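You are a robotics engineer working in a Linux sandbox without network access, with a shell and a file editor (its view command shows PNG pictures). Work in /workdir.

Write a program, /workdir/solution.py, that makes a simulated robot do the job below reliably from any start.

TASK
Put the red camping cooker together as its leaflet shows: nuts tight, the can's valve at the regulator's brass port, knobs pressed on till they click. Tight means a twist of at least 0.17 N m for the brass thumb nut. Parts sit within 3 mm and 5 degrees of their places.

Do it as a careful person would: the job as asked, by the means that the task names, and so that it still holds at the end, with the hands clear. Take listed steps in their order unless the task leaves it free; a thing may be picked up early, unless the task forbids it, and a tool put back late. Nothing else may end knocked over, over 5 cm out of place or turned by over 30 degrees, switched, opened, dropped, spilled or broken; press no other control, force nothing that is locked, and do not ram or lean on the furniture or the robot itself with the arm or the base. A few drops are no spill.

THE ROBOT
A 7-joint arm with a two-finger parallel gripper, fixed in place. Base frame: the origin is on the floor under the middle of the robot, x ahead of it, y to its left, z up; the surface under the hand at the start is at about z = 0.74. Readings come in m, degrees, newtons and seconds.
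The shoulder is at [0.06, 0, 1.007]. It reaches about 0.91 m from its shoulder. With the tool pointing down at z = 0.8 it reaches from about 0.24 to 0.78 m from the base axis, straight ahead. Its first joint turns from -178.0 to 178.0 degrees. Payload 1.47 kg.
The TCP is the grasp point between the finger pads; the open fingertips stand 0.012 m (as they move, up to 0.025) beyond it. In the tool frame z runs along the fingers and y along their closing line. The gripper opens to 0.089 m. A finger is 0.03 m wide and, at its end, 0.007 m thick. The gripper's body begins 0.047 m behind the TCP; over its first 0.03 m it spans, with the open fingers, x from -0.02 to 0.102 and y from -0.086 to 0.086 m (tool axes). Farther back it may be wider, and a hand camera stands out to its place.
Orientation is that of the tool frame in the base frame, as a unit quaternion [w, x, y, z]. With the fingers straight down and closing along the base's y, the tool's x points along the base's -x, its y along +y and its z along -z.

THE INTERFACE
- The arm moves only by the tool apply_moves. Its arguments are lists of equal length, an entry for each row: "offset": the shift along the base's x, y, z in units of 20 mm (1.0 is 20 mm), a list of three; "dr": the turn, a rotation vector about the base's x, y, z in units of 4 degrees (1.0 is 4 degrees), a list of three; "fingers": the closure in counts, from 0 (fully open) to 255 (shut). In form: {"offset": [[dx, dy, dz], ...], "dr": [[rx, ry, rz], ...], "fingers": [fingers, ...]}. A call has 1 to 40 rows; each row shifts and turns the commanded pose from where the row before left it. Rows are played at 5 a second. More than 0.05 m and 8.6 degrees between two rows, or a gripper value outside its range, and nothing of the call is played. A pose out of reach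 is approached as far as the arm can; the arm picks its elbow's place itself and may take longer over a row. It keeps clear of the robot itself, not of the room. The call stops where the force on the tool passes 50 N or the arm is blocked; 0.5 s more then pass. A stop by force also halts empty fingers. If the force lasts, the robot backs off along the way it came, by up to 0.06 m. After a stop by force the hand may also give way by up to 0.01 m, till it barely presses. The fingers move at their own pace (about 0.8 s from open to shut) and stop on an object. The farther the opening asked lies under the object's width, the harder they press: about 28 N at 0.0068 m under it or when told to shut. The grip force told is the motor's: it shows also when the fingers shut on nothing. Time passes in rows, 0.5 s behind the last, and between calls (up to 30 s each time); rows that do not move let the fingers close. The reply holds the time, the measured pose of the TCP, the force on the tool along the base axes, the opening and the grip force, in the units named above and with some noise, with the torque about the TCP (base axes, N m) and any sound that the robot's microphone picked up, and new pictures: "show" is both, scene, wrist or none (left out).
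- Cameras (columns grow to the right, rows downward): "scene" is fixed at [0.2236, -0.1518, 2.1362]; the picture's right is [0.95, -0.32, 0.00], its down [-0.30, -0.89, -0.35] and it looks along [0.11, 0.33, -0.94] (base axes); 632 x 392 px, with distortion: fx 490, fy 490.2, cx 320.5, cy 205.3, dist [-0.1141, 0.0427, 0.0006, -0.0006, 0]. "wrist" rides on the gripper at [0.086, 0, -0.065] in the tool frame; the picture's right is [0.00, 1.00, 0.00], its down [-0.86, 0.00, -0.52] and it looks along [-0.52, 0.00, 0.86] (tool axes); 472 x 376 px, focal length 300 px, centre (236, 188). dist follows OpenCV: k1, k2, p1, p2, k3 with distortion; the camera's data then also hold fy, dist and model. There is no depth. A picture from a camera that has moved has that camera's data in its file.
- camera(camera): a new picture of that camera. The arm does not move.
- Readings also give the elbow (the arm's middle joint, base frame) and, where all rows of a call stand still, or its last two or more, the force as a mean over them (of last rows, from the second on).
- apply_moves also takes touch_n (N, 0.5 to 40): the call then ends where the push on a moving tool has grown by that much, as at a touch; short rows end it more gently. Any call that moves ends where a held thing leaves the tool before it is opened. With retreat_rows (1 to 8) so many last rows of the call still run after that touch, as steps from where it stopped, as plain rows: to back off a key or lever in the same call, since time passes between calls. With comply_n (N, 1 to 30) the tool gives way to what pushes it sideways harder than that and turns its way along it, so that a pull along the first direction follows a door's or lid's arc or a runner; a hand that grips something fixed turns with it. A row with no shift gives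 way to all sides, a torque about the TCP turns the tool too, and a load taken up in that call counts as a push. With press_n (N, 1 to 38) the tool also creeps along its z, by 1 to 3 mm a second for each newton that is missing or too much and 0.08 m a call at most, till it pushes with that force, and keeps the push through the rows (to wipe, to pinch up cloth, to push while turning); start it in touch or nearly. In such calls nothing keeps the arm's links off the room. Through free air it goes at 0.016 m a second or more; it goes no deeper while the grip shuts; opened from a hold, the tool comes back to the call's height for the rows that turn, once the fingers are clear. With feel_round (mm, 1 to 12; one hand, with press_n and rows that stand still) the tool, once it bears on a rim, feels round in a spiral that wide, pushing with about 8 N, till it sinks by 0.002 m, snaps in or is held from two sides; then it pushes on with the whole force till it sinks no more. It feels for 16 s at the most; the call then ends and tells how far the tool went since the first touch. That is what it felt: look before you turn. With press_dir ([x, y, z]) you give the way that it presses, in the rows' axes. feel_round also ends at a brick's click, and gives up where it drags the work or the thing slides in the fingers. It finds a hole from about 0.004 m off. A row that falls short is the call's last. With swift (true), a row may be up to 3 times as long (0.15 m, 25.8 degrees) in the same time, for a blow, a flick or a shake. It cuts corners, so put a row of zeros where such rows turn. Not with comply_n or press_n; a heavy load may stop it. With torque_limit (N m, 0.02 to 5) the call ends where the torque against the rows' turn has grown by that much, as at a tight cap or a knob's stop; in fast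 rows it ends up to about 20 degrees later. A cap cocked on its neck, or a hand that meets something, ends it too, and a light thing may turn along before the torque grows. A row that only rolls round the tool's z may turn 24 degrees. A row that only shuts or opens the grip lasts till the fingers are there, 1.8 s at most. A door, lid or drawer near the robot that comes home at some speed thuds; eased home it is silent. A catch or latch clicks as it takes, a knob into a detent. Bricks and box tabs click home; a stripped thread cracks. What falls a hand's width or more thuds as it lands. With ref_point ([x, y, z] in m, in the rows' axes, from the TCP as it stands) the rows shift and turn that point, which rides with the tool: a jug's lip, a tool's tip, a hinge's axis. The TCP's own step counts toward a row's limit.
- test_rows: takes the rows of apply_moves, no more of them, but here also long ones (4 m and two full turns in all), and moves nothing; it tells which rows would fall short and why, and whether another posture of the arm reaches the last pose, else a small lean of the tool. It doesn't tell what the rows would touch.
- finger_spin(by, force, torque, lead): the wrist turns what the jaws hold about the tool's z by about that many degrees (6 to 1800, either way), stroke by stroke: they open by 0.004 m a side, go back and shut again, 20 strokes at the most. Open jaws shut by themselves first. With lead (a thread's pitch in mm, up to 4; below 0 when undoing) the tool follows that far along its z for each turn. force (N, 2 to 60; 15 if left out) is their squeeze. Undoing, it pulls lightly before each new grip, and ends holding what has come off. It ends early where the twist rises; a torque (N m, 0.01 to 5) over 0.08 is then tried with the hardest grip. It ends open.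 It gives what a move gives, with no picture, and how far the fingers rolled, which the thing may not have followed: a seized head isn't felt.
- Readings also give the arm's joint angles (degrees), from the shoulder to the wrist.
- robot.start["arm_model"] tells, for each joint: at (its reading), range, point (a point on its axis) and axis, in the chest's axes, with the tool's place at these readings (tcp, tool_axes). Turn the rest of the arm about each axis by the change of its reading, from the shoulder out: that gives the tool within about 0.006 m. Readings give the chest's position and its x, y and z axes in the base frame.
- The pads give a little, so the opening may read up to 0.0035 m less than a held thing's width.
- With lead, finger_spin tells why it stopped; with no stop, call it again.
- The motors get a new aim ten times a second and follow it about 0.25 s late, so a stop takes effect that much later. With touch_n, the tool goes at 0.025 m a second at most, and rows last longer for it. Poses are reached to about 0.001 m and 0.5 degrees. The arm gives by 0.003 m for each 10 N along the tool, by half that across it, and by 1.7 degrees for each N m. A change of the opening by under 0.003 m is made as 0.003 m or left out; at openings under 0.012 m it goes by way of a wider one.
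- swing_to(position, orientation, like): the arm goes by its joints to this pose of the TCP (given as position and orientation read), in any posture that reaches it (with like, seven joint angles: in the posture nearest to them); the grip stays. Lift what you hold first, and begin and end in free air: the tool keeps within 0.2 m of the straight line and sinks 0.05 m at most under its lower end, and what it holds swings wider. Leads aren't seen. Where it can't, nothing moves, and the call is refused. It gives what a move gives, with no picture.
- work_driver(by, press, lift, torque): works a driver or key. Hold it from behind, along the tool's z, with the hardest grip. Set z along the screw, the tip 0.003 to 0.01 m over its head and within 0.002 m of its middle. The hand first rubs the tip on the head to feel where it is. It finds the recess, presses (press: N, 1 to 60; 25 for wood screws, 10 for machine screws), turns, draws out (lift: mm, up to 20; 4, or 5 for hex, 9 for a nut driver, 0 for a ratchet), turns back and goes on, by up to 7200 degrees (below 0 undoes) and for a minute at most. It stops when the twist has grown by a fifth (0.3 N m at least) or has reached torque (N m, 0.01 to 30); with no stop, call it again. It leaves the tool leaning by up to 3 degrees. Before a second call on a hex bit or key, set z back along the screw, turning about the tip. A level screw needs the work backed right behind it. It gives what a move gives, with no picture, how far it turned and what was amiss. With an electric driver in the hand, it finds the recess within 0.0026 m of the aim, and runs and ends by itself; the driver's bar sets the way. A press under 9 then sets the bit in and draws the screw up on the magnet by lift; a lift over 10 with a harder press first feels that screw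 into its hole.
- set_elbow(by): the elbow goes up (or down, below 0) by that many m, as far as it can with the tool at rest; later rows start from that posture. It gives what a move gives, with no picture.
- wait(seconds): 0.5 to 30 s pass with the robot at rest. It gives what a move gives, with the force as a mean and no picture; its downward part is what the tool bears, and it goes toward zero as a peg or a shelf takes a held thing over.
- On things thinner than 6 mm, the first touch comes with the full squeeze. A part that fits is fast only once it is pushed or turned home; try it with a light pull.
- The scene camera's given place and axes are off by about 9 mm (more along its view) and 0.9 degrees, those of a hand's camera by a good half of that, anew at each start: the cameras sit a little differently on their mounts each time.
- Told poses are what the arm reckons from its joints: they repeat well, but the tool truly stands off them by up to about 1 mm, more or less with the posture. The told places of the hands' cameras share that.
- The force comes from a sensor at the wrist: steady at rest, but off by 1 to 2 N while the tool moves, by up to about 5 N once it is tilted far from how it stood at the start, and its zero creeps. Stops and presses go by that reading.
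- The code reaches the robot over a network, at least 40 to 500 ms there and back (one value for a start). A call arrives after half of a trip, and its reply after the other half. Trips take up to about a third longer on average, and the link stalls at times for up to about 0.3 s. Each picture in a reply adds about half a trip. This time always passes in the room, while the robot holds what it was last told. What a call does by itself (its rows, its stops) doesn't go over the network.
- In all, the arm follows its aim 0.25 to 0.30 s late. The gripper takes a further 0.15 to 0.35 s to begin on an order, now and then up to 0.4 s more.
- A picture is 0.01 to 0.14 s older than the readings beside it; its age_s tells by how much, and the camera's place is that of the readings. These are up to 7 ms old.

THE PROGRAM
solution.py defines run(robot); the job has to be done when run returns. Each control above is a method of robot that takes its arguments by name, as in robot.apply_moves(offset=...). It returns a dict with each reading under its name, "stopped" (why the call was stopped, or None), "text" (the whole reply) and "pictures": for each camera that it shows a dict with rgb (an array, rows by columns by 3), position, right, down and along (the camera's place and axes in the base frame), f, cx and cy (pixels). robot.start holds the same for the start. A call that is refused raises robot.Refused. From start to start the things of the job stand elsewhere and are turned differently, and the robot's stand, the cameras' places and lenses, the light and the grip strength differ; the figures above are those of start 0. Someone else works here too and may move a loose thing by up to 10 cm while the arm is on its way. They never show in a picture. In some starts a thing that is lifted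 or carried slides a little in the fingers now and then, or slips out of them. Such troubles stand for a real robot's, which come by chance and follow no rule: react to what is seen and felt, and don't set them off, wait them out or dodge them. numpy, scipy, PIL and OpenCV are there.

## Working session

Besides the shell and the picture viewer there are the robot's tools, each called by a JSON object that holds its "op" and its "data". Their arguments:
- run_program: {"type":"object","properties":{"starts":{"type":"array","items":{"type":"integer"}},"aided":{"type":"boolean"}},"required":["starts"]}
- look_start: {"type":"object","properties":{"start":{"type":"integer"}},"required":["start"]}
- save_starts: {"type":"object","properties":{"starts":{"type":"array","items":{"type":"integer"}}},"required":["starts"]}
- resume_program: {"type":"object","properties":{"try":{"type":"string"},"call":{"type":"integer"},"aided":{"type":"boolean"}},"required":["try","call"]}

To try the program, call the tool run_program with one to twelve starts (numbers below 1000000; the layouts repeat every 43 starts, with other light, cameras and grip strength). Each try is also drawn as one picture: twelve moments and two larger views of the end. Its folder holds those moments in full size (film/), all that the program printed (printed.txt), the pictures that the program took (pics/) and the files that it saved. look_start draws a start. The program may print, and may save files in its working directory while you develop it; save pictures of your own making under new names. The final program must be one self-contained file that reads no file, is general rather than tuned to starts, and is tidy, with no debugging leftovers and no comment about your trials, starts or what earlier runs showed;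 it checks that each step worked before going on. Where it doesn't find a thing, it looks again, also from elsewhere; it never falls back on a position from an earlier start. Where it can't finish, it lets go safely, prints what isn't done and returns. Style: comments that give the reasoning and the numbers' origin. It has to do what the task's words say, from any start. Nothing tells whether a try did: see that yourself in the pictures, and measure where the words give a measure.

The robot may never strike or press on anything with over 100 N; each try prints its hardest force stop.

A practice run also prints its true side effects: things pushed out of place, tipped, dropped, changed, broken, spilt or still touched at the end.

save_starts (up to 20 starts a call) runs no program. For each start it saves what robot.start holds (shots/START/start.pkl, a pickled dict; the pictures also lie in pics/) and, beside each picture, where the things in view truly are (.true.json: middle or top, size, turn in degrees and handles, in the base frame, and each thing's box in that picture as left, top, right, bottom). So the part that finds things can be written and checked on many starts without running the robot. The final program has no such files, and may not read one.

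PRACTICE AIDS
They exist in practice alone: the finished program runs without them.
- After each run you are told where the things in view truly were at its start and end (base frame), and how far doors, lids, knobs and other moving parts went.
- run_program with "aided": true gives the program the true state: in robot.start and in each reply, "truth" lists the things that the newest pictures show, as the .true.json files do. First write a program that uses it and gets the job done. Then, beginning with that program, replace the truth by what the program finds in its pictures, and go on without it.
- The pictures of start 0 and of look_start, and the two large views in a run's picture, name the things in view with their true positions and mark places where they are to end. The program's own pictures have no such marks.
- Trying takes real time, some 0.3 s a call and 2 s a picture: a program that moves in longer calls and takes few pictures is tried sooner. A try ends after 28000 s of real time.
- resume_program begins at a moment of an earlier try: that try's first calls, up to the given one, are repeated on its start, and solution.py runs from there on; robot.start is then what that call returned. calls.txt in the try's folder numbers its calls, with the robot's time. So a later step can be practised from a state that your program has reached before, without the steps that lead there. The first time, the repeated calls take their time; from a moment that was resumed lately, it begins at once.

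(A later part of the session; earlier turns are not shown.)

```bash
cd /workdir && cat dev/p6_room.py dev/p7_search.py
```

```text
# ---------------------------------------------------------------- finding room to move

HOVER = 45.0                # from this far above a grip, the camera looks straight at the thing
SWIVELS = (0, 30, -30)      # the elbow off to one side gets the wrist's roll past its limit
LEANS = (0, 10, -10, 20, -20, 30, -30, 40, -40, 50, -50)


def box_corners(boxes):
    return np.array([[box[i][0], box[j][1], box[k][2]]
                     for box in boxes for i, j, k in itertools.product((0, 1), repeat=3)])


def folded(azimuth, roll):
    """Joint angles that hold the tool upright, high and near the base, clear of everything."""
    return np.array([azimuth, -10, 0, 115, 0, 75, roll], float)


def hand_on(hold, jaw, lean):
    """The tool's pose in a thing's frame, leaning about the line on which the jaws close.

    A leaning finger takes the thing near its low corner, which keeps that corner off the table.
    """
    corner = 8 * np.clip(lean / 20, -1, 1)
    return (shift(hold.tips) @ shift(0, 0, 7 * abs(np.sin(np.radians(lean)))) @ turn("z", jaw) @ DOWN
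            @ turn("y", lean) @ shift(corner, 0, -tip_depth(hold.width)))


def wide(width):
    """The opening on the way down to a thing."""
    return min(OPEN, width + 13)


def loose(width):
    """The opening that lets a thing go; the fingers make no change under 3 mm, nor below 12 mm."""
    return min(OPEN, max(width + 5, 13))


@dataclass
class Grip:
    hand: np.ndarray        # the tool's pose in the frame of the thing
    width: float
    stance: tuple           # jaw and lean
    swivel: float
    cost: float


def pair(kind, take, put, leans):
    """The cheapest grip that both finders allow, as each of them gives it, or None."""
    best, best_cost = None, np.inf
    for lean, (rank, hold) in itertools.product(leans, enumerate(kind.holds)):
        for jaw in hold.jaws:
            cost = (lean / 12) ** 2 + rank
            first = cost < best_cost and take(hold, jaw, lean)
            second = first and cost + first.cost < best_cost and put(hold, jaw, lean)
            if second and cost + first.cost + second.cost < best_cost:
                best, best_cost = (first, second), cost + first.cost + second.cost
    return best


class Room:
    """What stands where, and how near the robot comes to it."""

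    def __init__(self, arm):
        self.arm = arm
        self.things = []
        self.swivel = 0                     # that of the last route
        self.table = None
        self.walls = np.zeros((0, 4))       # rows n with n . (x, y, z, 1) = distance from a wall

    def set_table(self, pose):
        """The table stands in a corner, 30 mm from the walls; all three far sides count as walls."""
        self.table = pose
        sides = [(-1, 0, 0, TABLE_X + 30), (1, 0, 0, TABLE_X + 30), (0, -1, 0, TABLE_Y + 30)]
        self.walls = np.array(sides) @ inverse(pose)

    def cloud(self, without=None, near=None):
        """Surface points of the things; near a pose, only those that a hand there could reach."""
        points = np.vstack([np.zeros((0, 3))] + [carry(t.pose, t.kind.shape.skin)
                                                 for t in self.things if t is not without])
        if near is not None:
            away, up = np.linalg.norm(points[:, :2] - near[:2, 3], axis=1), points[:, 2] - near[2, 3]
            points = points[(up > -12) & (away < 110 + 3 * np.maximum(up, 0))]
        return points

    def clearance(self, joints, gap, cloud, load=None):
        """The least distance, up to 30 mm, of hand, load (a box in the tool frame) and forearm.

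        Walls count as 10 mm nearer, being known less well than the things, and the table as 6 mm
        farther, since its height is known best and the fingertips have to come close to it.
        """
        tools, pivots, _ = self.arm.forward(joints[None])
        tool, elbow, wrist = tools[0], pivots[0, 3], pivots[0, 5]
        boxes = hand_boxes(round(gap))
        boxes = boxes if load is None else np.vstack([boxes, load[None]])
        p = carry(inverse(tool), cloud)
        p = p[((p > boxes[:, 0].min(0) - 30) & (p < boxes[:, 1].max(0) + 30)).all(1)]
        x, y, z = np.abs(p.T[:, None] - boxes.mean(1).T[..., None]) - np.ptp(boxes, axis=1).T[..., None] / 2
        least = np.maximum(np.maximum(x, y), z).min(initial=30)
        corners = carry(tool, box_corners(boxes))
        balls = np.vstack([carry(tool, [(0, 0, -190), (0, 0, -250)]), np.linspace(wrist, elbow, 5)])
        radii = np.array([50, 50, 90, 80, 70, 70, 80])
        high = cloud[cloud[:, 2] > balls[:, 2].min() - 120]
        least = min(least, (np.linalg.norm(high[:, None] - balls, axis=2) - radii).min(initial=30))
        for wall in self.walls:
            least = min(least, (corners @ wall[:3]).min() + wall[3] - 10,
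                        (balls @ wall[:3] - radii).min() + wall[3] - 10)
        return min(least, corners[:, 2].min() - TABLE + 6)

    def grip_finder(self, thing, pose, taking):
        """A function that gives the cheapest Grip for a hold, jaw and lean, with the thing at this pose.

        It chooses among the thing's equal turns and the elbow's swivels.  Costs grow as joint
        limits and obstacles come near, and the arm must also reach the pose HOVER higher.
        """
        kind, others = thing.kind, self.cloud(thing, pose)

        @cache
        def best_grip(hold, jaw, lean):
            checks = [(loose(hold.width), others)]
            if taking:
                checks = [(wide(hold.width), others), (hold.width, others),
                          (wide(hold.width), carry(pose, kind.shape.skin))]
            hands = np.array([same @ hand_on(hold, jaw, lean) for same in kind.alike])
            options = []
            for swivel in SWIVELS:
                joints, margin = self.arm.solve(np.vstack([pose @ hands, raised(pose, HOVER) @ hands]), swivel)
                margin = np.minimum(margin[:len(hands)], margin[len(hands):])
                options += [(12 / (margin[i] + 3) + abs(swivel) / 30 + (lean_of(kind.alike[i]) / 20) ** 2
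                             + abs(joints[i, 6]) / 500, i, swivel, joints[i])
                            for i in np.flatnonzero(margin > 0)]
            best, tried = None, set()
            for cost, i, swivel, joints in sorted(options, key=lambda option: option[0]):
                if (best and cost + 0.3 > best.cost) or i in tried:
                    continue
                tried.add(i)
                least = min(self.clearance(joints, gap, cloud) for gap, cloud in checks)
                cost += max(0, 10 / max(least, 1e-3) - 2.5)
                if least > 0.7 and (best is None or cost < best.cost):
                    best = Grip(hands[i], hold.width, (jaw, lean), swivel, cost)
            return best
        return best_grip

    def stopovers(self, thing):
        """Poses on the table, in easy reach, that leave the most room round the thing."""
        radius = thing.kind.shape.radius
        spots = carry(self.table, [(x, y, 0) for x in span(TABLE_X - radius - 30, 20)
                                   for y in span(TABLE_Y - radius - 30, 20)])
        free = cKDTree(self.cloud(thing)[:, :2]).query(spots[:, :2])[0] - radius
        merit = np.minimum(free, 70) - 0.3 * np.maximum(np.abs(np.hypot(spots[:, 0], spots[:, 1]) - 520) - 100, 0)
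        merit = np.where(free > 8, merit - 0.01 * np.linalg.norm(spots - thing.pose[:3, 3], axis=1), -np.inf)
        for _ in range(4):
            if merit.max() == -np.inf:
                return
            spot = spots[merit.argmax()]
            merit[np.linalg.norm(spots - spot, axis=1) < 100] = -np.inf
            for yaw in (0,) if thing.kind.alike is ROUND else (-90, 90, 0, 180):
                yield upright(*spot, heading(spot) + yaw)

    def way(self, thing, seat, leans):
        """Grips to take the thing and to put it, and the stopover to put it at first, if one is needed.

        What stands very near, very far or by a wall cannot be taken as its seat needs it held.
        """
        kind = thing.kind
        take, put = self.grip_finder(thing, thing.pose, True), self.grip_finder(thing, seat, False)
        direct = pair(kind, take, put, leans)
        if direct:
            return *direct, None
        for spot in self.stopovers(thing):
            if pair(kind, self.grip_finder(thing, spot, True), put, leans):
                first = pair(kind, take, self.grip_finder(thing, spot, False), LEANS)
                if first:
                    return *first, spot
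        raise NoWay(f"there is no room to take the {kind.name} and put it in its place")

    def aloft(self, tool, swivel, height, corners):
        """Joints with the hand and its load that high over the table, drawn in if out of reach."""
        rise = max(0.0, TABLE + height - carry(tool, corners)[:, 2].min())
        outward = np.r_[tool[:2, 3], 0] / np.linalg.norm(tool[:2, 3])
        pulls = (0, -15, 15, -30, 30, -60, 60, -100, 100, -150)
        joints, margin = self.arm.solve([shift(pull * outward) @ raised(tool, rise) for pull in pulls], swivel)
        return joints[np.argmax(margin > -3)] if (margin > -3).any() else None

    def route(self, goal, swivel, held=None, load=None):
        """Joint angles to swing through on the way to the goal: as low as is clear.

        The least height, 75 mm, passes over any loose part, also one that has been moved unseen.
        """
        arm, cloud = self.arm, self.cloud(held)
        joints, margin = arm.solve([goal], swivel)
        if margin[0] < -5:
            raise NoWay("a pose is out of reach")
        start, end = arm.joints, joints[0]
        boxes = hand_boxes(round(arm.gap))
        corners = box_corners(boxes if load is None else np.vstack([boxes, load[None]]))
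        wanted = min(22, *(self.clearance(q, arm.gap, cloud, load) - 2 for q in (start, end)))
        for drawn_in, height in itertools.product((False, True), (75, 110, 150, 220, 300)):
            first, last = self.aloft(arm.tool, self.swivel, height, corners), self.aloft(goal, swivel, height, corners)
            if first is None or last is None:
                continue
            stops = [start, first, last, end]
            if drawn_in:
                stops[2:2] = [folded(q[0] + 0.8 * q[2], q[6]) for q in (first, last)]
            path = [start]
            for stop in stops[1:]:
                if np.abs(stop - path[-1]).max() > 1:
                    # A swing may stray only 0.2 m from the straight line, so wide ones are split.
                    path.extend(np.linspace(path[-1], stop, int(abs(stop[0] - path[-1][0]) / 55) + 2)[1:])
            between = (q for a, b in zip(path, path[1:])
                       for q in np.linspace(a, b, int(np.abs((b - a) * (3, 3, 2, 2, 1, 1, 0.5)).max() / 6) + 2)[1:])
            if all(self.clearance(q, arm.gap, cloud, load) > wanted for q in between):
                self.swivel = swivel
                return path[1:]
        raise NoWay("there is no clear way for the arm")


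# ---------------------------------------------------------------- searching

class Plan:
    """The views' edges laid on level planes and averaged: a plan of the place, height by height.

    An edge that truly lies at a plane's height falls on the same spot from every view, while
    edges at other heights smear out.
    """
    CELL = 1.5

    def __init__(self, views, frame, half_x, half_y, hiders=()):
        self.views, self.size = views, (int(2 * half_x / self.CELL), int(2 * half_y / self.CELL))
        self.corner = frame @ shift(-half_x, -half_y, 0)
        self.masks, self.levels = [], {}
        for view in views:
            mask = np.zeros(view.image.shape[:2], np.uint8)
            mask[3:-3, 3:-3] = 1
            clouds = [carry(t.pose, t.kind.shape.points) for t in hiders]
            if view.tool is not None:
                clouds += [carry(view.tool, box_corners([box])) for box in hand_boxes(round(view.gap))[[0, 1, 4, 5]]]
            for cloud in clouds:
                cv2.fillConvexPoly(mask, cv2.convexHull(view.project(cloud).clip(-9e3, 9e3).astype(np.int32)), 0)
            self.masks.append(cv2.erode(mask, np.ones((5, 5))))

    def flatten(self, z, layer):
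        """The mean over the views of layer(view, warp), where warp lays a picture on the height z."""
        total, count = 0.0, np.float32(0.5)
        for view, mask in zip(self.views, self.masks):
            to_camera = (inverse(view.pose) @ self.corner @ shift(0, 0, z))[:3, [0, 1, 3]]
            lens = np.array([[view.f, 0, view.centre[0]], [0, view.f, view.centre[1]], [0, 0, 1]])
            warp = partial(cv2.warpPerspective, M=lens @ to_camera * (self.CELL, self.CELL, 1), dsize=self.size,
                           flags=cv2.INTER_LINEAR | cv2.WARP_INVERSE_MAP)
            seen = warp(mask)[..., None]
            total, count = total + seen * layer(view, warp), count + seen
        return total / count

    def level(self, z):
        if z not in self.levels:
            self.levels[z] = self.flatten(z, lambda view, warp: edge_field(warp(view.image), view.floor)[0])
        return self.levels[z]

    def candidates(self, kind, rest, count, yaws=None, taken=()):
        """The likeliest poses of a thing that rests so, off the places of the things in taken.

        Big things are sought on a coarser plan, so that steps of 4 degrees do for all sizes.
        """
        points, tangents = kind.shape.edges(carry(inverse(rest), (0, 0, 5000)))
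        points, tangents = carry(rest, points), tangents @ rest[:3, :3].T
        flat = np.flatnonzero(np.abs(tangents[:, 2]) < 0.3)
        flat = flat[np.linspace(0, len(flat) - 1, min(len(flat), 90)).astype(int)]
        points, tangents = points[flat], tangents[flat]
        radius = np.hypot(points[:, 0], points[:, 1]).max()
        coarser = int(max(1, radius / 25 / self.CELL + 0.5))
        cell, rim = coarser * self.CELL, int(radius / coarser / self.CELL) + 2
        heights, width, height = 4 * np.round(points[:, 2] / 4), self.size[0] // coarser, self.size[1] // coarser
        fields = {z: np.pad(cv2.resize(self.level(z)[:height * coarser, :width * coarser], (width, height),
                                       interpolation=cv2.INTER_AREA).transpose(2, 0, 1),
                            ((0, 0), (rim, rim), (rim, rim))) for z in set(heights)}
        if yaws is None:
            yaws = [0] if kind.alike is ROUND and lean_of(rest) < 1 else range(0, 360, 4)
        best, best_yaw = np.full((height, width), -1, np.float32), np.zeros((height, width))
        for yaw in yaws:
            score = np.zeros_like(best)
            cells = np.round(carry(turn("z", yaw), points) / cell).astype(int) + rim
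            angles = 2 * (np.arctan2(tangents[:, 1], tangents[:, 0]) + np.radians(yaw + 90))
            for (x, y, _), angle, z in zip(cells, angles, heights):
                for channel, share in zip(fields[z], (np.cos(angle), np.sin(angle))):
                    score = cv2.scaleAdd(channel[y:y + height, x:x + width], share, score)
            best_yaw[score > best] = yaw
            best = np.maximum(best, score)
        paint = self.flatten(np.median(heights), lambda view, warp: warp(np.float32(view.painted(kind.colour)))[..., None])
        best *= np.minimum(1, 0.3 + 8 * cv2.blur(cv2.resize(paint, (width, height)), (2 * rim - 3,) * 2))
        for thing in taken:
            outline = carry(inverse(self.corner) @ thing.pose, thing.kind.shape.points)[:, :2] / cell
            outline = cv2.convexHull(outline.round().astype(np.int32))
            cv2.fillConvexPoly(best, outline, -1)
            cv2.polylines(best, [outline], True, -1, int(14 / cell) + 1)    # no part is narrower than this
        poses = []
        for _ in range(count):
            y, x = np.unravel_index(best.argmax(), best.shape)
            place = np.array([x, y]) * cell + (cell - self.CELL) / 2
            poses.append(self.corner @ upright(*place, 0, best_yaw[y, x]) @ rest)
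            cv2.circle(best, (int(x), int(y)), max(4, rim // 4), -1, -1)
        return poses, cell


def tint(views, kind, pose, blockers=()):
    """The share of a thing's surface in sight that has its colour."""
    skin = kind.shape.skin[len(kind.shape.points):]
    skin, hits = skin[::len(skin) // 150 + 1], []
    for view in views if kind.colour != "any" else ():
        facing = carry(pose, skin[~kind.shape.hides(skin, carry(inverse(pose), view.pose[:3, 3]))])
        u, v = view.project(facing[view.shows(facing, blockers)]).round().astype(int).T
        hits.extend(view.painted(kind.colour)[v, u])
    return float(np.mean(hits)) if hits else 1.0


def sighting(plan, kind, rest, known, yaws=None):
    """The best fit of a thing that rests so, and its merit from 0 to 1: its edges, if its colour is there."""
    poses, cell = plan.candidates(kind, rest, 5, yaws, known)
    found = []
    for pose in poses:
        blockers = hiding(known, pose)
        pose, edges = sharpen(plan.views, kind, pose, 1.5 * cell, blockers)
        # Only small marks tell the plate's quarter turns apart, and the regulator's half turns.
        if kind is DRIP_PLATE:
            turns = [pose, pose @ turn("z", 90)]
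            pose = max(turns, key=lambda p: sweep(plan.views, stud_holes_shape(), [p], blockers)[0])
        elif kind is REGULATOR:
            turned = sharpen(plan.views, kind, pose @ turn("z", 180), 3, blockers)
            pose, edges = max((pose, edges), turned, key=lambda f: f[1])
        found.append((pose, edges * min(1, 0.3 + 7 * tint(plan.views, kind, pose, blockers))))
    return max(found, key=lambda f: f[1])


def hiding(things, pose):
    """Shapes and poses of those things that stand near enough to hide something at this pose."""
    return [(t.kind.shape, t.pose) for t in things
            if np.linalg.norm(t.pose[:3, 3] - pose[:3, 3]) < 110 + 1.3 * t.kind.shape.radius]


def aim(eye, target, roll=0.0):
    """The tool pose that has the camera at eye look at target; at roll 0 it is on the hand's far side."""
    along = (target - eye) / np.linalg.norm(target - eye)
    right = np.cross(along, turn("z", heading(eye) + roll)[:3, 0])
    right /= np.linalg.norm(right)
    camera = shift(eye)
    camera[:3, :3] = np.array([right, np.cross(along, right), along]).T
    return camera @ inverse(MOUNT)


def reddest_spot(view):
    """Where, within the arm's reach, the view shows the most red at about the cooker's height."""
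    spots = view.on_level(np.argwhere(view.painted("red"))[:, ::-1], TABLE + 60)
    spots = spots[np.hypot(spots[:, 0], spots[:, 1]) < 900]
    spots = spots[::len(spots) // 600 + 1]
    if len(spots) < 20:
        return None
    near = np.linalg.norm(spots[:, None] - spots, axis=2) < 150
    return spots[near[near.sum(1).argmax()]].mean(0)
```

```bash
cd /workdir && cat dev/p8_job.py
```

```text
# ---------------------------------------------------------------- knowing where things are

SURE = 0.5                  # merit from which a sighting counts; chance matches stay under it
# Big things first, so that no small one is found in the details of a big one.
WANTED = (DRIP_PLATE, COVER, RACK, CAN, GUARD, BURNER, BURNER_TOP, FLAME_RING, REGULATOR, BLACK, BLUE, ORANGE, NUT, NUT)


class Scout:
    """Carries the camera about and keeps the room up to date."""

    def __init__(self, robot):
        self.robot = robot
        self.arm = Arm(robot)
        self.room = Room(self.arm)
        self.cooker = None
        self.held, self.grip = None, None       # the thing in the hand, and its pose in the tool frame

    def travel(self, goal, swivel=0):
        load = None
        if self.held:
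            skin = carry(self.grip, self.held.kind.shape.skin)
            load = np.array([skin.min(0), skin.max(0)])
        for choice in sorted(SWIVELS, key=lambda s: abs(s - swivel)):
            try:
                for joints in self.room.route(goal, choice, self.held, load):
                    self.arm.swing(joints)
            except NoWay:
                continue
            if self.arm.move(goal, still=1):
                raise Trouble(f"the arm was stopped on its way: {self.arm.reply['stopped']}")
            return
        raise NoWay("the arm found no clear way to a pose")

    def visit(self, goals):
        """A view from the first of these tool poses that the hand can get to with room to spare."""
        joints, margins = self.arm.solve(goals)
        cloud = self.room.cloud(self.held)
        for goal, q, margin in zip(goals, joints, margins):
            if margin > 3 and self.room.clearance(q, self.arm.gap, cloud) > 20:
                try:
                    self.travel(goal)
                except NoWay:
                    continue
                return [self.arm.look()]
        return []

    def gaze(self, target, offset, roll=0.0):
        """A view of the target from this offset, or from nearer the base if that is out of reach."""
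        eye = target + offset
        inward = -np.r_[eye[:2], 0] / np.linalg.norm(eye[:2])
        return self.visit([aim(eye + pull * inward, target, roll) for pull in (0, 50, -50, 100, -100, 150, 220, 300)])

    def close_up(self, target, sides, distance=200):
        """A slanting view of the target from one of these sides (headings), the steeper the better."""
        goals = []
        for slant, side in itertools.product((31, 15, 45, 60), sides):
            eye = target + carry(turn("z", side) @ turn("y", slant), (0, 0, distance))
            goals += [aim(eye, target, side - heading(eye) + roll) for roll in (0, 180, 90, -90)]
        return self.visit(sorted(goals, key=lambda goal: lean_of(goal) // 10))

    def find_cooker(self):
        """Look where the scene camera shows red, and failing that all along the front."""
        picture = self.robot.start["pictures"]["scene"]
        guesses = [reddest_spot(View(picture, camera_pose(picture)))]
        guesses += [carry(turn("z", a), (520, 0, TABLE + DECK)) for a in (0, 40, -25, 70)]
        for guess in (g for g in guesses if g is not None):
            # The hand may start close to a wall, so it turns away from there before it unfolds.
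            self.arm.swing(folded(heading(guess), self.arm.joints[6]))
            for _ in range(2):
                views = self.gaze(guess, carry(turn("z", heading(guess)), (450, 0, TABLE + 480)) - guess)
                if not views:
                    break
                pose, merit = sighting(Plan(views, upright(*guess[:2], TABLE), 350, 350), COOKER, np.eye(4), [])
                note("cooker", unscrew(pose), merit)
                if merit > 0.62:
                    return pose
                guess = reddest_spot(views[0])
                if guess is None:
                    break
        raise Trouble("the cooker was not found")

    def calibrate_camera(self):
        """Find the cooker, and with it how the hand camera truly sits; gives the views taken."""
        for _ in range(3):
            pose, views = self.find_cooker(), []
            self.cooker = Thing(COOKER, pose, mounted=True)
            self.room.things = [self.cooker]
            middle = carry(pose, (0, 0, DECK))
            for roll, slant in ((0, 0), (90, 0), (90, 31), (0, 31), (-90, 31), (-90, 0)):
                offset = carry(turn("z", heading(middle) + roll) @ turn("y", slant), (0, 0, 320))
                views += self.gaze(middle, offset, roll)
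            mount, self.cooker.pose, found = calibrate(views, self.arm.mount, pose)
            note("mount", unscrew(inverse(MOUNT) @ mount), unscrew(self.cooker.pose), len(views), found)
            if len(views) >= 4 and found > 0.82:
                self.arm.mount = mount
                return views
        raise Trouble("the views of the cooker do not agree")

    def overview(self):
        """Views of the whole table.  The hand stays near the cooker, away from any wall."""
        frame = upright(*self.cooker.pose[:2, 3], TABLE, heading(self.cooker.pose[:3, 3]))
        views = []
        for ahead, left in ((-1, -1), (1, -1), (1, 0), (1, 1), (-1, 1), (-1, 0)):
            target = carry(frame, (-20 + 130 * ahead, 290 * left, 0))
            views += self.gaze(target, carry(frame, (-40 + 80 * ahead, 220 * left, 420)) - target)
        return views

    def comb(self):
        """Nearer views of the table, tile by tile."""
        tiles = [(x, y) for x in (-330, -110, 110, 330) for y in (-260, -60, 140) if y < 0 or abs(x) > 200]
        return [view for x, y in tiles for view in self.gaze(carry(self.room.table, (x, y, 0)), (0, 0, 330))]

    def survey(self):
        """Find the table, the leaflet and every part; parts that stay unfound are sought when they are due."""
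        views = self.calibrate_camera()
        room, cooker = self.room, self.cooker
        frame = upright(*cooker.pose[:2, 3], TABLE, heading(cooker.pose[:3, 3]) - 90)
        for _ in range(2):
            views += self.overview()
            table, merit = sighting(Plan(views, frame, 720, 620, [cooker]), TABLE_TOP, np.eye(4), [], range(-90, 90, 2))
            note("table", unscrew(table), merit)
            if merit > 0.55:
                break
        else:
            raise Trouble("the edges of the table were not found")
        room.set_table(table)
        rear = Plan(views, table @ shift(0, TABLE_Y / 2, 0), TABLE_X, TABLE_Y / 2, [cooker])
        leaflet, merit = sighting(rear, LEAFLET, np.eye(4), [], range(-20, 21, 2))
        note("leaflet", unscrew(inverse(table) @ leaflet), merit)
        room.things.append(Thing(LEAFLET, leaflet))
        missing = self.identify(views, WANTED)
        if missing:
            self.identify(self.comb(), missing)

    def identify(self, views, kinds, frame=None, half=(TABLE_X + 25, TABLE_Y + 25)):
        """Add to the room the things of these kinds that the views show; gives the kinds not found."""
        room, missing = self.room, []
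        known = [t for t in room.things if not t.lost and t.kind is not CAN_REST]
        plan = Plan(views, room.table if frame is None else frame, *half, [t for t in known if t.kind in (COOKER, LEAFLET)])
        for kind in kinds:
            pose, merit = max((sighting(plan, kind, shift(0, 0, z), known) for z in {0, kind.stand}), key=lambda f: f[1])
            new = [Thing(kind, pose)]
            if kind is RACK:
                new, merit = self.racked(views, pose, known)
            elif kind is CAN and not any(t.kind is CAN_REST for t in room.things):
                room.things.append(Thing(CAN_REST, raised(pose, TABLE - pose[2, 3])))
            note("found", kind, pose, merit)
            if merit > SURE:
                known += new
                room.things += new
            else:
                missing.append(kind)
        return missing

    def racked(self, views, pose, known):
        """The holder and the pan arms in it, which may point either way; and the merit of the best."""
        options = []
        for rack in (pose, pose @ turn("z", 180)):
            fits = [sharpen(views, PAN_ARM, rack @ slot, 2, hiding(known, rack)) for slot in SLOTS]
            best = max(merit for _, merit in fits)
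            note("racked", np.array([merit for _, merit in fits]), [unscrew(inverse(rack @ s) @ p)[[0, 1, 5]] for s, (p, _) in zip(SLOTS, fits)][:2])
            arms = [Thing(PAN_ARM, p) for p, merit in fits if merit > 0.7 * best]
            options.append(([Thing(RACK, rack)] + arms, 1.4 * best))    # a third of their edges is black on black
        return max(options, key=lambda option: option[1])

    def seek(self, kind):
        """A loose thing of this kind; if none is known, look round its last place, then everywhere."""
        room = self.room
        for wider in (False, True):
            lost = [t for t in room.things if t.kind is kind and t.lost]
            loose_ones = [t for t in room.things if t.kind is kind and not t.mounted and not t.lost]
            if loose_ones and not lost:
                return loose_ones[0]
            sought = RACK if kind is PAN_ARM else kind
            for thing in room.things:
                thing.lost |= sought is RACK and thing.kind in (RACK, PAN_ARM) and not thing.mounted
            self.arm.fingers(OPEN)
            if lost and not wider:
                spot = np.r_[lost[0].pose[:2, 3], TABLE]
                views = self.gaze(spot, (0, 0, 330))
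                for side in (90, -90):
                    views += self.close_up(spot, [heading(spot) + side, heading(spot) + 1.6 * side], 300)
                missing = not views or self.identify(views, [sought], shift(spot), (190, 190))
            else:
                missing = self.identify(self.overview() + self.comb(), [sought])
            if not missing:
                room.things = [t for t in room.things if not (t.lost and t.kind in (kind, sought))]
                return next(t for t in room.things if t.kind is kind and not t.mounted)
        raise Trouble(f"the {kind.name} was not found")

    def refit(self, thing, views, reach, spread):
        """Fit a thing that is within reach mm of its pose; gives the share of its edges found."""
        shape = thing.kind.shape
        blockers = hiding([t for t in self.room.things if t is not thing], thing.pose)
        poses = nearby(thing.pose, reach, 1.0, (0,) if thing.kind.alike is ROUND else span(reach / 2, 2))
        pose, found = fit(views, shape, poses[sweep(views, shape, poses, blockers).argmax()], spread, blockers)
        note("refit", thing, pose, found, views, blockers)
        thing.pose = pose
        return found

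    def refit_cooker(self, views):
        """Fit the cooker and what is on it as one, so that the arm's own error at this pose cancels."""
        built, whole = [t for t in self.room.things if t.mounted], Shape()
        for thing in built:
            whole.include(thing.kind.shape, inverse(self.cooker.pose) @ thing.pose)
        blockers = [(self.held.kind.shape, views[0].tool @ self.grip)] if self.held else []
        pose, found = fit(views, whole, self.cooker.pose, level(1, 0.3, 0.7), blockers)
        note("refit", self.cooker, pose, found, views, blockers)
        if found > 0.5:
            change = pose @ inverse(self.cooker.pose)
            for thing in built:
                thing.pose = change @ thing.pose
        return found
```

```bash
cd /workdir && cat dev/p9_work.py dev/x_dev.py; cat tools/pl.sh tools/showlog.py tools/slips.py
```

```text
# ---------------------------------------------------------------- the work

TOUCH = 6.0                 # N; well over the force reading's error in motion, too little to shift a grip
SEATED = 2.5                # a part that stops this near its seat drops home when it is let go


class Fitter(Scout):
    """Takes the parts and fits them."""

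    def holding(self):
        """Whether the opening is still the held thing's width; the pads give by up to 3.5 mm."""
        return -min(4, 0.6 * self.width) < self.arm.gap - self.width < 3

    def follow(self, view):
        """Find the held thing in the fingers, where it may have slid or turned between the pads."""
        thing, shape = self.held, self.held.kind.shape
        pads = view.tool @ shift(0, 0, tip_depth(self.arm.gap) - 8)
        thing.pose = view.tool @ self.grip
        slips = np.array(list(itertools.product(span(15, 3), span(8, 1), span(10, 1))))
        poses = [pads @ shift(x, 0, z) @ turn("y", a) @ inverse(pads) @ thing.pose for a, x, z in slips]
        scores = sweep([view], shape, poses)
        best = (scores - np.abs(slips) @ (0.004, 0.008, 0.004)).argmax()
        slid = scores[best] > scores[len(poses) // 2] + 0.12
        spread = np.array([0.5, 0.5, 0.5, 0, 1.5, 0.3] if slid else [0.3, 0.5, 0.2, 0, 0, 0.5])
        pose, found = fit([view], shape, poses[best] if slid else thing.pose, spread, frame=pads)
        note("held", thing, pose, found, [view], (), slips[best], scores[best], scores[len(poses) // 2])
        thing.pose, self.grip = pose, inverse(view.tool) @ pose
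        if not self.holding():
            raise Trouble(f"the {thing.kind.name} is no longer in the fingers")

    def take(self, thing, pick, least):
        """Look, go down round the thing, look again and close; least is the share of edges to be found."""
        arm, kind, views = self.arm, thing.kind, []
        arm.fingers(wide(pick.width))
        if kind is PAN_ARM:
            # From the grip it is seen edge-on, which leaves its place along its length open.
            across = heading(thing.pose[:3, 1])
            views = self.close_up(carry(thing.pose, (-10, 0, 25)), (across, across + 180))
        self.travel(raised(thing.pose @ pick.hand, HOVER), pick.swivel)
        thing.lost = True
        views.append(arm.look())
        if self.refit(thing, views, 6, level(2, 2, 0.5)) < least:
            raise Trouble(f"the {kind.name} is not where it was")
        for height in (HOVER - 12, 6, 0):
            if arm.move(raised(thing.pose @ pick.hand, height), step=5, still=1, touch_n=TOUCH):
                raise Trouble(f"the fingers met something on the way down to the {kind.name}")
        views.append(arm.look())
        if self.refit(thing, views[-1:], 0, level(0.3, 0.3)) < 0.7 * least:
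            raise Trouble(f"the {kind.name} has moved away")
        self.refit(thing, views, 0, level(1, 1, 0.7))
        arm.fingers(max(0, pick.width - 9))         # 7 mm under the width gives the full 28 N
        self.width = pick.width
        if not self.holding():
            raise Trouble(f"the fingers did not close on the {kind.name}")
        self.held, self.grip, thing.lost, thing.mounted = thing, inverse(arm.tool) @ thing.pose, False, False
        self.follow(arm.look())
        if arm.move(raised(arm.tool, HOVER), step=10):
            raise Trouble(f"lifting the {kind.name} was stopped: {arm.reply['stopped']}")

    def bring(self, place, put, on_cooker):
        """Bring the held thing just over place(), which moves as the cooker is refitted; gives the tool's goal."""
        arm, kind = self.arm, self.held.kind
        same = min(kind.alike, key=lambda s: np.abs(s @ inverse(self.grip) - put.hand)[:3, :3].sum())

        def goal():
            return place() @ same @ inverse(self.grip)

        self.travel(raised(goal(), kind.entry + 28), put.swivel)
        for height in (10, 3):
            view = arm.look()
            self.follow(view)
            if on_cooker:
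                self.refit_cooker([view])
            if arm.move(raised(goal(), kind.entry + height), step=5, still=1, touch_n=TOUCH):
                note("early", arm.tool[2, 3] - goal()[2, 3], arm.reply["stopped"])
                break
        return goal()

    def lower(self, goal):
        """Go down till the held thing touches; gives how far it is still over its place."""
        self.arm.move(raised(goal, -2), step=1.2, touch_n=TOUCH)
        note("lowered", self.arm.tool[:3, 3] - goal[:3, 3], self.arm.force, (self.arm.reply["stopped"] or "")[:60])
        return self.arm.tool[2, 3] - goal[2, 3]

    def feel_in(self, goal, force):
        """Feel round for the opening and push in; gives how far the thing is still over its place."""
        self.arm.move(still=3, press_n=force, press_dir=[0, 0, -1], feel_round=3)
        note("felt", self.arm.tool[:3, 3] - goal[:3, 3], self.arm.force, self.arm.reply["stopped"], self.arm.reply.get("heard"))
        return self.arm.tool[2, 3] - goal[2, 3]

    def let_go(self):
        thing, arm = self.held, self.arm
        thing.pose, self.held = arm.tool @ self.grip, None
        arm.fingers(max(arm.gap, loose(self.width)))
        arm.move(raised(arm.tool, HOVER), step=8, still=1)

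    def set_down(self, spot, put):
        thing = self.held
        self.lower(self.bring(lambda: spot, put, False))
        self.let_go()
        thing.pose = spot @ shift(*(inverse(spot) @ thing.pose)[:2, 3], 0)

    def screw_down(self, goal):
        """Turn the nut down its stud, some 7 turns of 1 mm, till the twist is well over the 0.17 N m asked for."""
        arm = self.arm
        for _ in range(6):
            stopped = arm.read(self.robot.finger_spin(by=1800, force=15, torque=0.25, lead=1.0))
            note("spin", arm.tool[:3, 3] - goal[:3, 3], stopped, arm.reply.get("heard"), arm.reply.get("fingers rolled"), arm.joints[6])
            if stopped and "torque" in stopped:
                return True
        return False

    def fit_in(self, host, seat, put):
        """Put the held part in its seat, and let go only once it is down."""
        arm, thing, kind = self.arm, self.held, self.held.kind
        for _ in range(3):
            goal = self.bring(lambda: host.pose @ seat, put, True)
            short = self.lower(goal)
            if kind in KNOBS:
                self.feel_in(goal, 32)
                done = bool(arm.reply.get("heard"))
            elif kind is NUT:
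                done = short < 7 or self.feel_in(goal, 8) < 8.5
                if done and not self.screw_down(goal):
                    raise Trouble("a nut does not get tight")
            else:
                done = short < SEATED or self.feel_in(goal, 10) < SEATED
            if done:
                self.let_go()
                thing.pose = host.pose @ seat
                return
            arm.move(raised(goal, kind.entry + 20), step=8)
        raise Trouble(f"the {kind.name} does not go into its place")

    def sits(self, thing, place):
        """Whether two views from different sides show the part at its place."""
        views = [self.arm.look()]
        side = heading(views[0].pose[:3, 3] - thing.pose[:3, 3])
        views += self.close_up(carry(thing.pose, thing.kind.holds[0].tips), (side + 90, side - 90))
        self.refit_cooker(views)
        thing.pose = place()
        found = self.refit(thing, views, 2, np.array([1.5, 1.5, 1.5, 1.5, 1.5, 1.5]))
        off = inverse(place()) @ thing.pose
        note("sits", unscrew(off), found)
        return found > 0.35 and np.linalg.norm(off[:3, 3]) < 2.8 and lean_of(off) < 4.5

    def free_hand(self):
        """After a mishap: lift the hand clear, and set down what it still holds."""
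        arm, thing = self.arm, self.held
        if thing and not self.holding():
            thing.pose, thing.lost, self.held = arm.tool @ self.grip, True, None
        if arm.tool[2, 3] < TABLE + 170:
            arm.move(raised(arm.tool, HOVER), step=8, still=1)
        if self.held:
            hold = min(thing.kind.holds, key=lambda h: abs(h.width - self.width))
            for spot in self.room.stopovers(thing):
                put = self.room.grip_finder(thing, spot, False)(hold, *self.stance)
                if put:
                    self.set_down(spot, put)
                    return
            raise NoWay(f"there is no room to set the {thing.kind.name} down")

    def mount(self, kind, host_kind, seat):
        """Do one step of the leaflet, and do it again where something went amiss."""
        host = next(t for t in self.room.things if t.kind is host_kind and t.mounted)
        leans = (0,) if kind is NUT else LEANS      # a nut is spun about the tool's own axis
        mishaps = 0
        while True:
            thing = self.seek(kind)
            try:
                pick, put, spot = self.room.way(thing, host.pose @ seat, leans)
                note("way", kind.name, put.stance, pick.cost, put.cost, spot is not None)
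                self.stance = put.stance
                self.take(thing, pick, max(0.35, 0.55 - 0.07 * mishaps))
                if spot is not None:
                    self.set_down(spot, put)
                    mishaps += 0.5
                    continue
                self.fit_in(host, seat, put)
                if self.sits(thing, lambda: host.pose @ seat):
                    thing.mounted = True
                    return
                thing.mounted = True
                note("NOT SEATED")
                return
            except Trouble as trouble:
                note("TROUBLE", trouble)
                mishaps += 1
                self.free_hand()
                if mishaps > 5:
                    raise

    def withdraw(self):
        arm = self.arm
        self.travel(arm.forward(folded(arm.joints[0], arm.joints[6])[None])[0][0])


def run(robot):
    fitter, done = Fitter(robot), 0
    note("job", fitter)
    try:
        fitter.survey()
        for step in STEPS:
            fitter.mount(*step)
            done += 1
        print("The cooker is put together.")
    except Trouble as trouble:
        print(f"Stopped because {trouble}. Not fitted:", ", ".join(kind.name for kind, _, _ in STEPS[done:]))
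    try:
        fitter.withdraw()
    except Trouble as trouble:
        print(f"The hand could not be drawn back: {trouble}")
    note("end")


# ---- development only
import pickle, time
np.set_printoptions(precision=1, suppress=True, linewidth=200)
LOG, JOB, TRUTH = [], [], [[]]
KINDS = {k.name: k for k in (COOKER, BURNER, DRIP_PLATE, NUT, FLAME_RING, BURNER_TOP, GUARD, PAN_ARM, REGULATOR, CAN, COVER, ORANGE, BLUE, BLACK, LEAFLET, RACK, CAN_REST)}
MID = {COOKER: (0, 0, 44.5), BURNER: (0, 0, 27.1), DRIP_PLATE: (0, 0, 8.5), NUT: (0, 0, 11), FLAME_RING: (0, 0, 9.6), BURNER_TOP: (0, 0, 8.5), GUARD: (0, 0, 14), PAN_ARM: (-15.5, 0, 22),
       REGULATOR: (0, 2, 27), CAN: (0, 0, CAN_R), COVER: (0, 0, 13), ORANGE: (0, 0, 8.5), BLUE: (0, 0, 12), BLACK: (0, 0, 10)}
def vs_truth(kind, pose):
    c = [t for t in TRUTH[0] if t['name'] == kind.name]
    if not c or kind not in MID: return ''
    m = carry(pose, MID[kind]); t = min(c, key=lambda t: np.linalg.norm(1000 * np.array(t['centre']) - m))
    return f"T{1000 * np.array(t['centre']) - m} tilt{t.get('tilt')}/{lean_of(pose):.0f}" + ('' if kind.alike is ROUND else f" yaw{wrap(t['yaw'] - heading(pose[:3, 0]), 180):.0f}")
def note(what, *a):
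    if what == "job":
        JOB.append(a[0]); robot = a[0].robot; cam = robot.camera
        def camera(**k):
            r = cam(**k); TRUTH[0] = r.get('truth') or []; return r
        try: robot.camera = camera
        except Exception as e: print('no spy', e)
        return
    t = f"t={JOB[0].arm.reply['t']:.0f}" if JOB else ''
    if what == "end": print(t, 'cpu', time.process_time()); save_log()
    elif what == "found": print(f"  found {a[0].name} {a[1][:3, 3]} m={a[2]:.2f}", vs_truth(a[0], a[1]))
    elif what in ("refit", "held"):
        thing, pose, found, views, blockers = a[:5]
        d = np.r_[pose[:3, 3] - thing.pose[:3, 3], unscrew(pose @ inverse(thing.pose))[3:]]
        print(f"  [{len(LOG)}] {t} {what} {thing.kind.name} d={d} f={found:.2f} gap={JOB[0].arm.gap:.1f}", vs_truth(thing.kind, pose), *(f'{x:.2f}' if np.isscalar(x) else x for x in a[5:]))
        v = views[-1]
        LOG.append(dict(what=what, name=thing.kind.name, before=thing.pose.copy(), pose=pose.copy(), found=found, rgb=v.image.clip(0, 255).astype('u1'), cam=v.pose, tool=v.tool, gap=v.gap, truth=TRUTH[0],
                        things=[(t.kind.name, t.pose.copy()) for t in JOB[0].room.things if t is not thing]))
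    else:
        print(" ", t, what, *(f'{x:.2f}' if isinstance(x, float) else x for x in a))
def save_log():
    pickle.dump(LOG, open("log.pkl", "wb"))
#!/bin/bash
# pl.sh RUN_START from_t to_t : compact log
f=$(ls -d /workdir/runs/$(printf %03d ${1%_*})_start${1#*_}); f=$f/notes.txt; [ -f $f ] || f=$(dirname $f)/printed.txt
awk -v a=$2 -v b=$3 '{if(match($0,/t=[0-9]+/)) t=substr($0,RSTART+2,RLENGTH-2)+0; if(t>=a&&t<=b) print}' $f | sed -E 's/stopped in row [0-9]+: the force on the tool.*/TOUCH/; s/stopped in row [0-9]+: //; s/; the commanded pose is now the measured one//; s/ +/ /g; s/-0\. /0. /g' | cut -c1-170
"showlog RUN i,j,.. [size] [cols]: overlays of logged fits -> v/a.png"
exec(open('/workdir/tools/dv.py').read());exec(open('/workdir/dev/x_dev.py').read())
def logview(e):
    v=View(dict(rgb=e['rgb'],f=299.5,cx=236.,cy=188.),e['cam'],e['tool'],e['gap']);v.image=e['rgb'].astype('f');v.field=edge_field(v.image)[0];return v
def loadlog(r): return pickle.load(open(glob.glob(f"/workdir/runs/{int(r.split('_')[0]):03d}_start{r.split('_')[1]}")[0]+"/log.pkl","rb"))
if __name__=='__main__':
    L=loadlog(sys.argv[1]);ids=[]
    for t in sys.argv[2].split(','): ids+=list(range(int(t.split('-')[0]),int(t.split('-')[-1])+1))
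    size=int(sys.argv[3]) if len(sys.argv)>3 else 300
    ims=[over(logview(L[i]),[(KINDS[L[i]['name']].shape,L[i]['pose'])],size or None,[(KINDS[n].shape,p) for n,p in L[i]['things']] if L[i]['what']!='held' else ()) for i in ids]
    grid(ims,'/workdir/v/a.png',int(sys.argv[4]) if len(sys.argv)>4 else 5,[f"{i} {L[i]['what']} {L[i]['found']:.2f}" for i in ids])
"slips RUN..: true in-hand motion per grasp"
exec(open('/workdir/tools/showlog.py').read().split("if __name__")[0])
for r in sys.argv[1:]:
  for d in sorted(glob.glob(f'/workdir/runs/{int(r):03d}_*')):
    if not os.path.exists(d+'/log.pkl'): continue
    L=pickle.load(open(d+'/log.pkl','rb'));ref=None;out=[];n=0
    for i,e in enumerate(L):
        if e['what']!='held':
            if e['name']!=COOKER.name: ref=None
            continue
        c=[t for t in e['truth'] if t['name']==e['name']]
        if not c: continue
        t=min(c,key=lambda t:np.linalg.norm(1000*np.array(t['centre'])-e['tool'][:3,3]));p=carry(inverse(e['tool']),1000*np.array(t['centre']))
        if ref is None: ref=p;n+=1;last=p
        elif np.linalg.norm(p-last)>1.8: out.append(f"[{i}] {e['name'].split()[-1]} {(p-ref).round(1)} tilt{t['tilt']} gap{e['gap']:.0f}");last=p
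    print(d.split('/')[-1],n,'grasps',*out,sep='; ')
```

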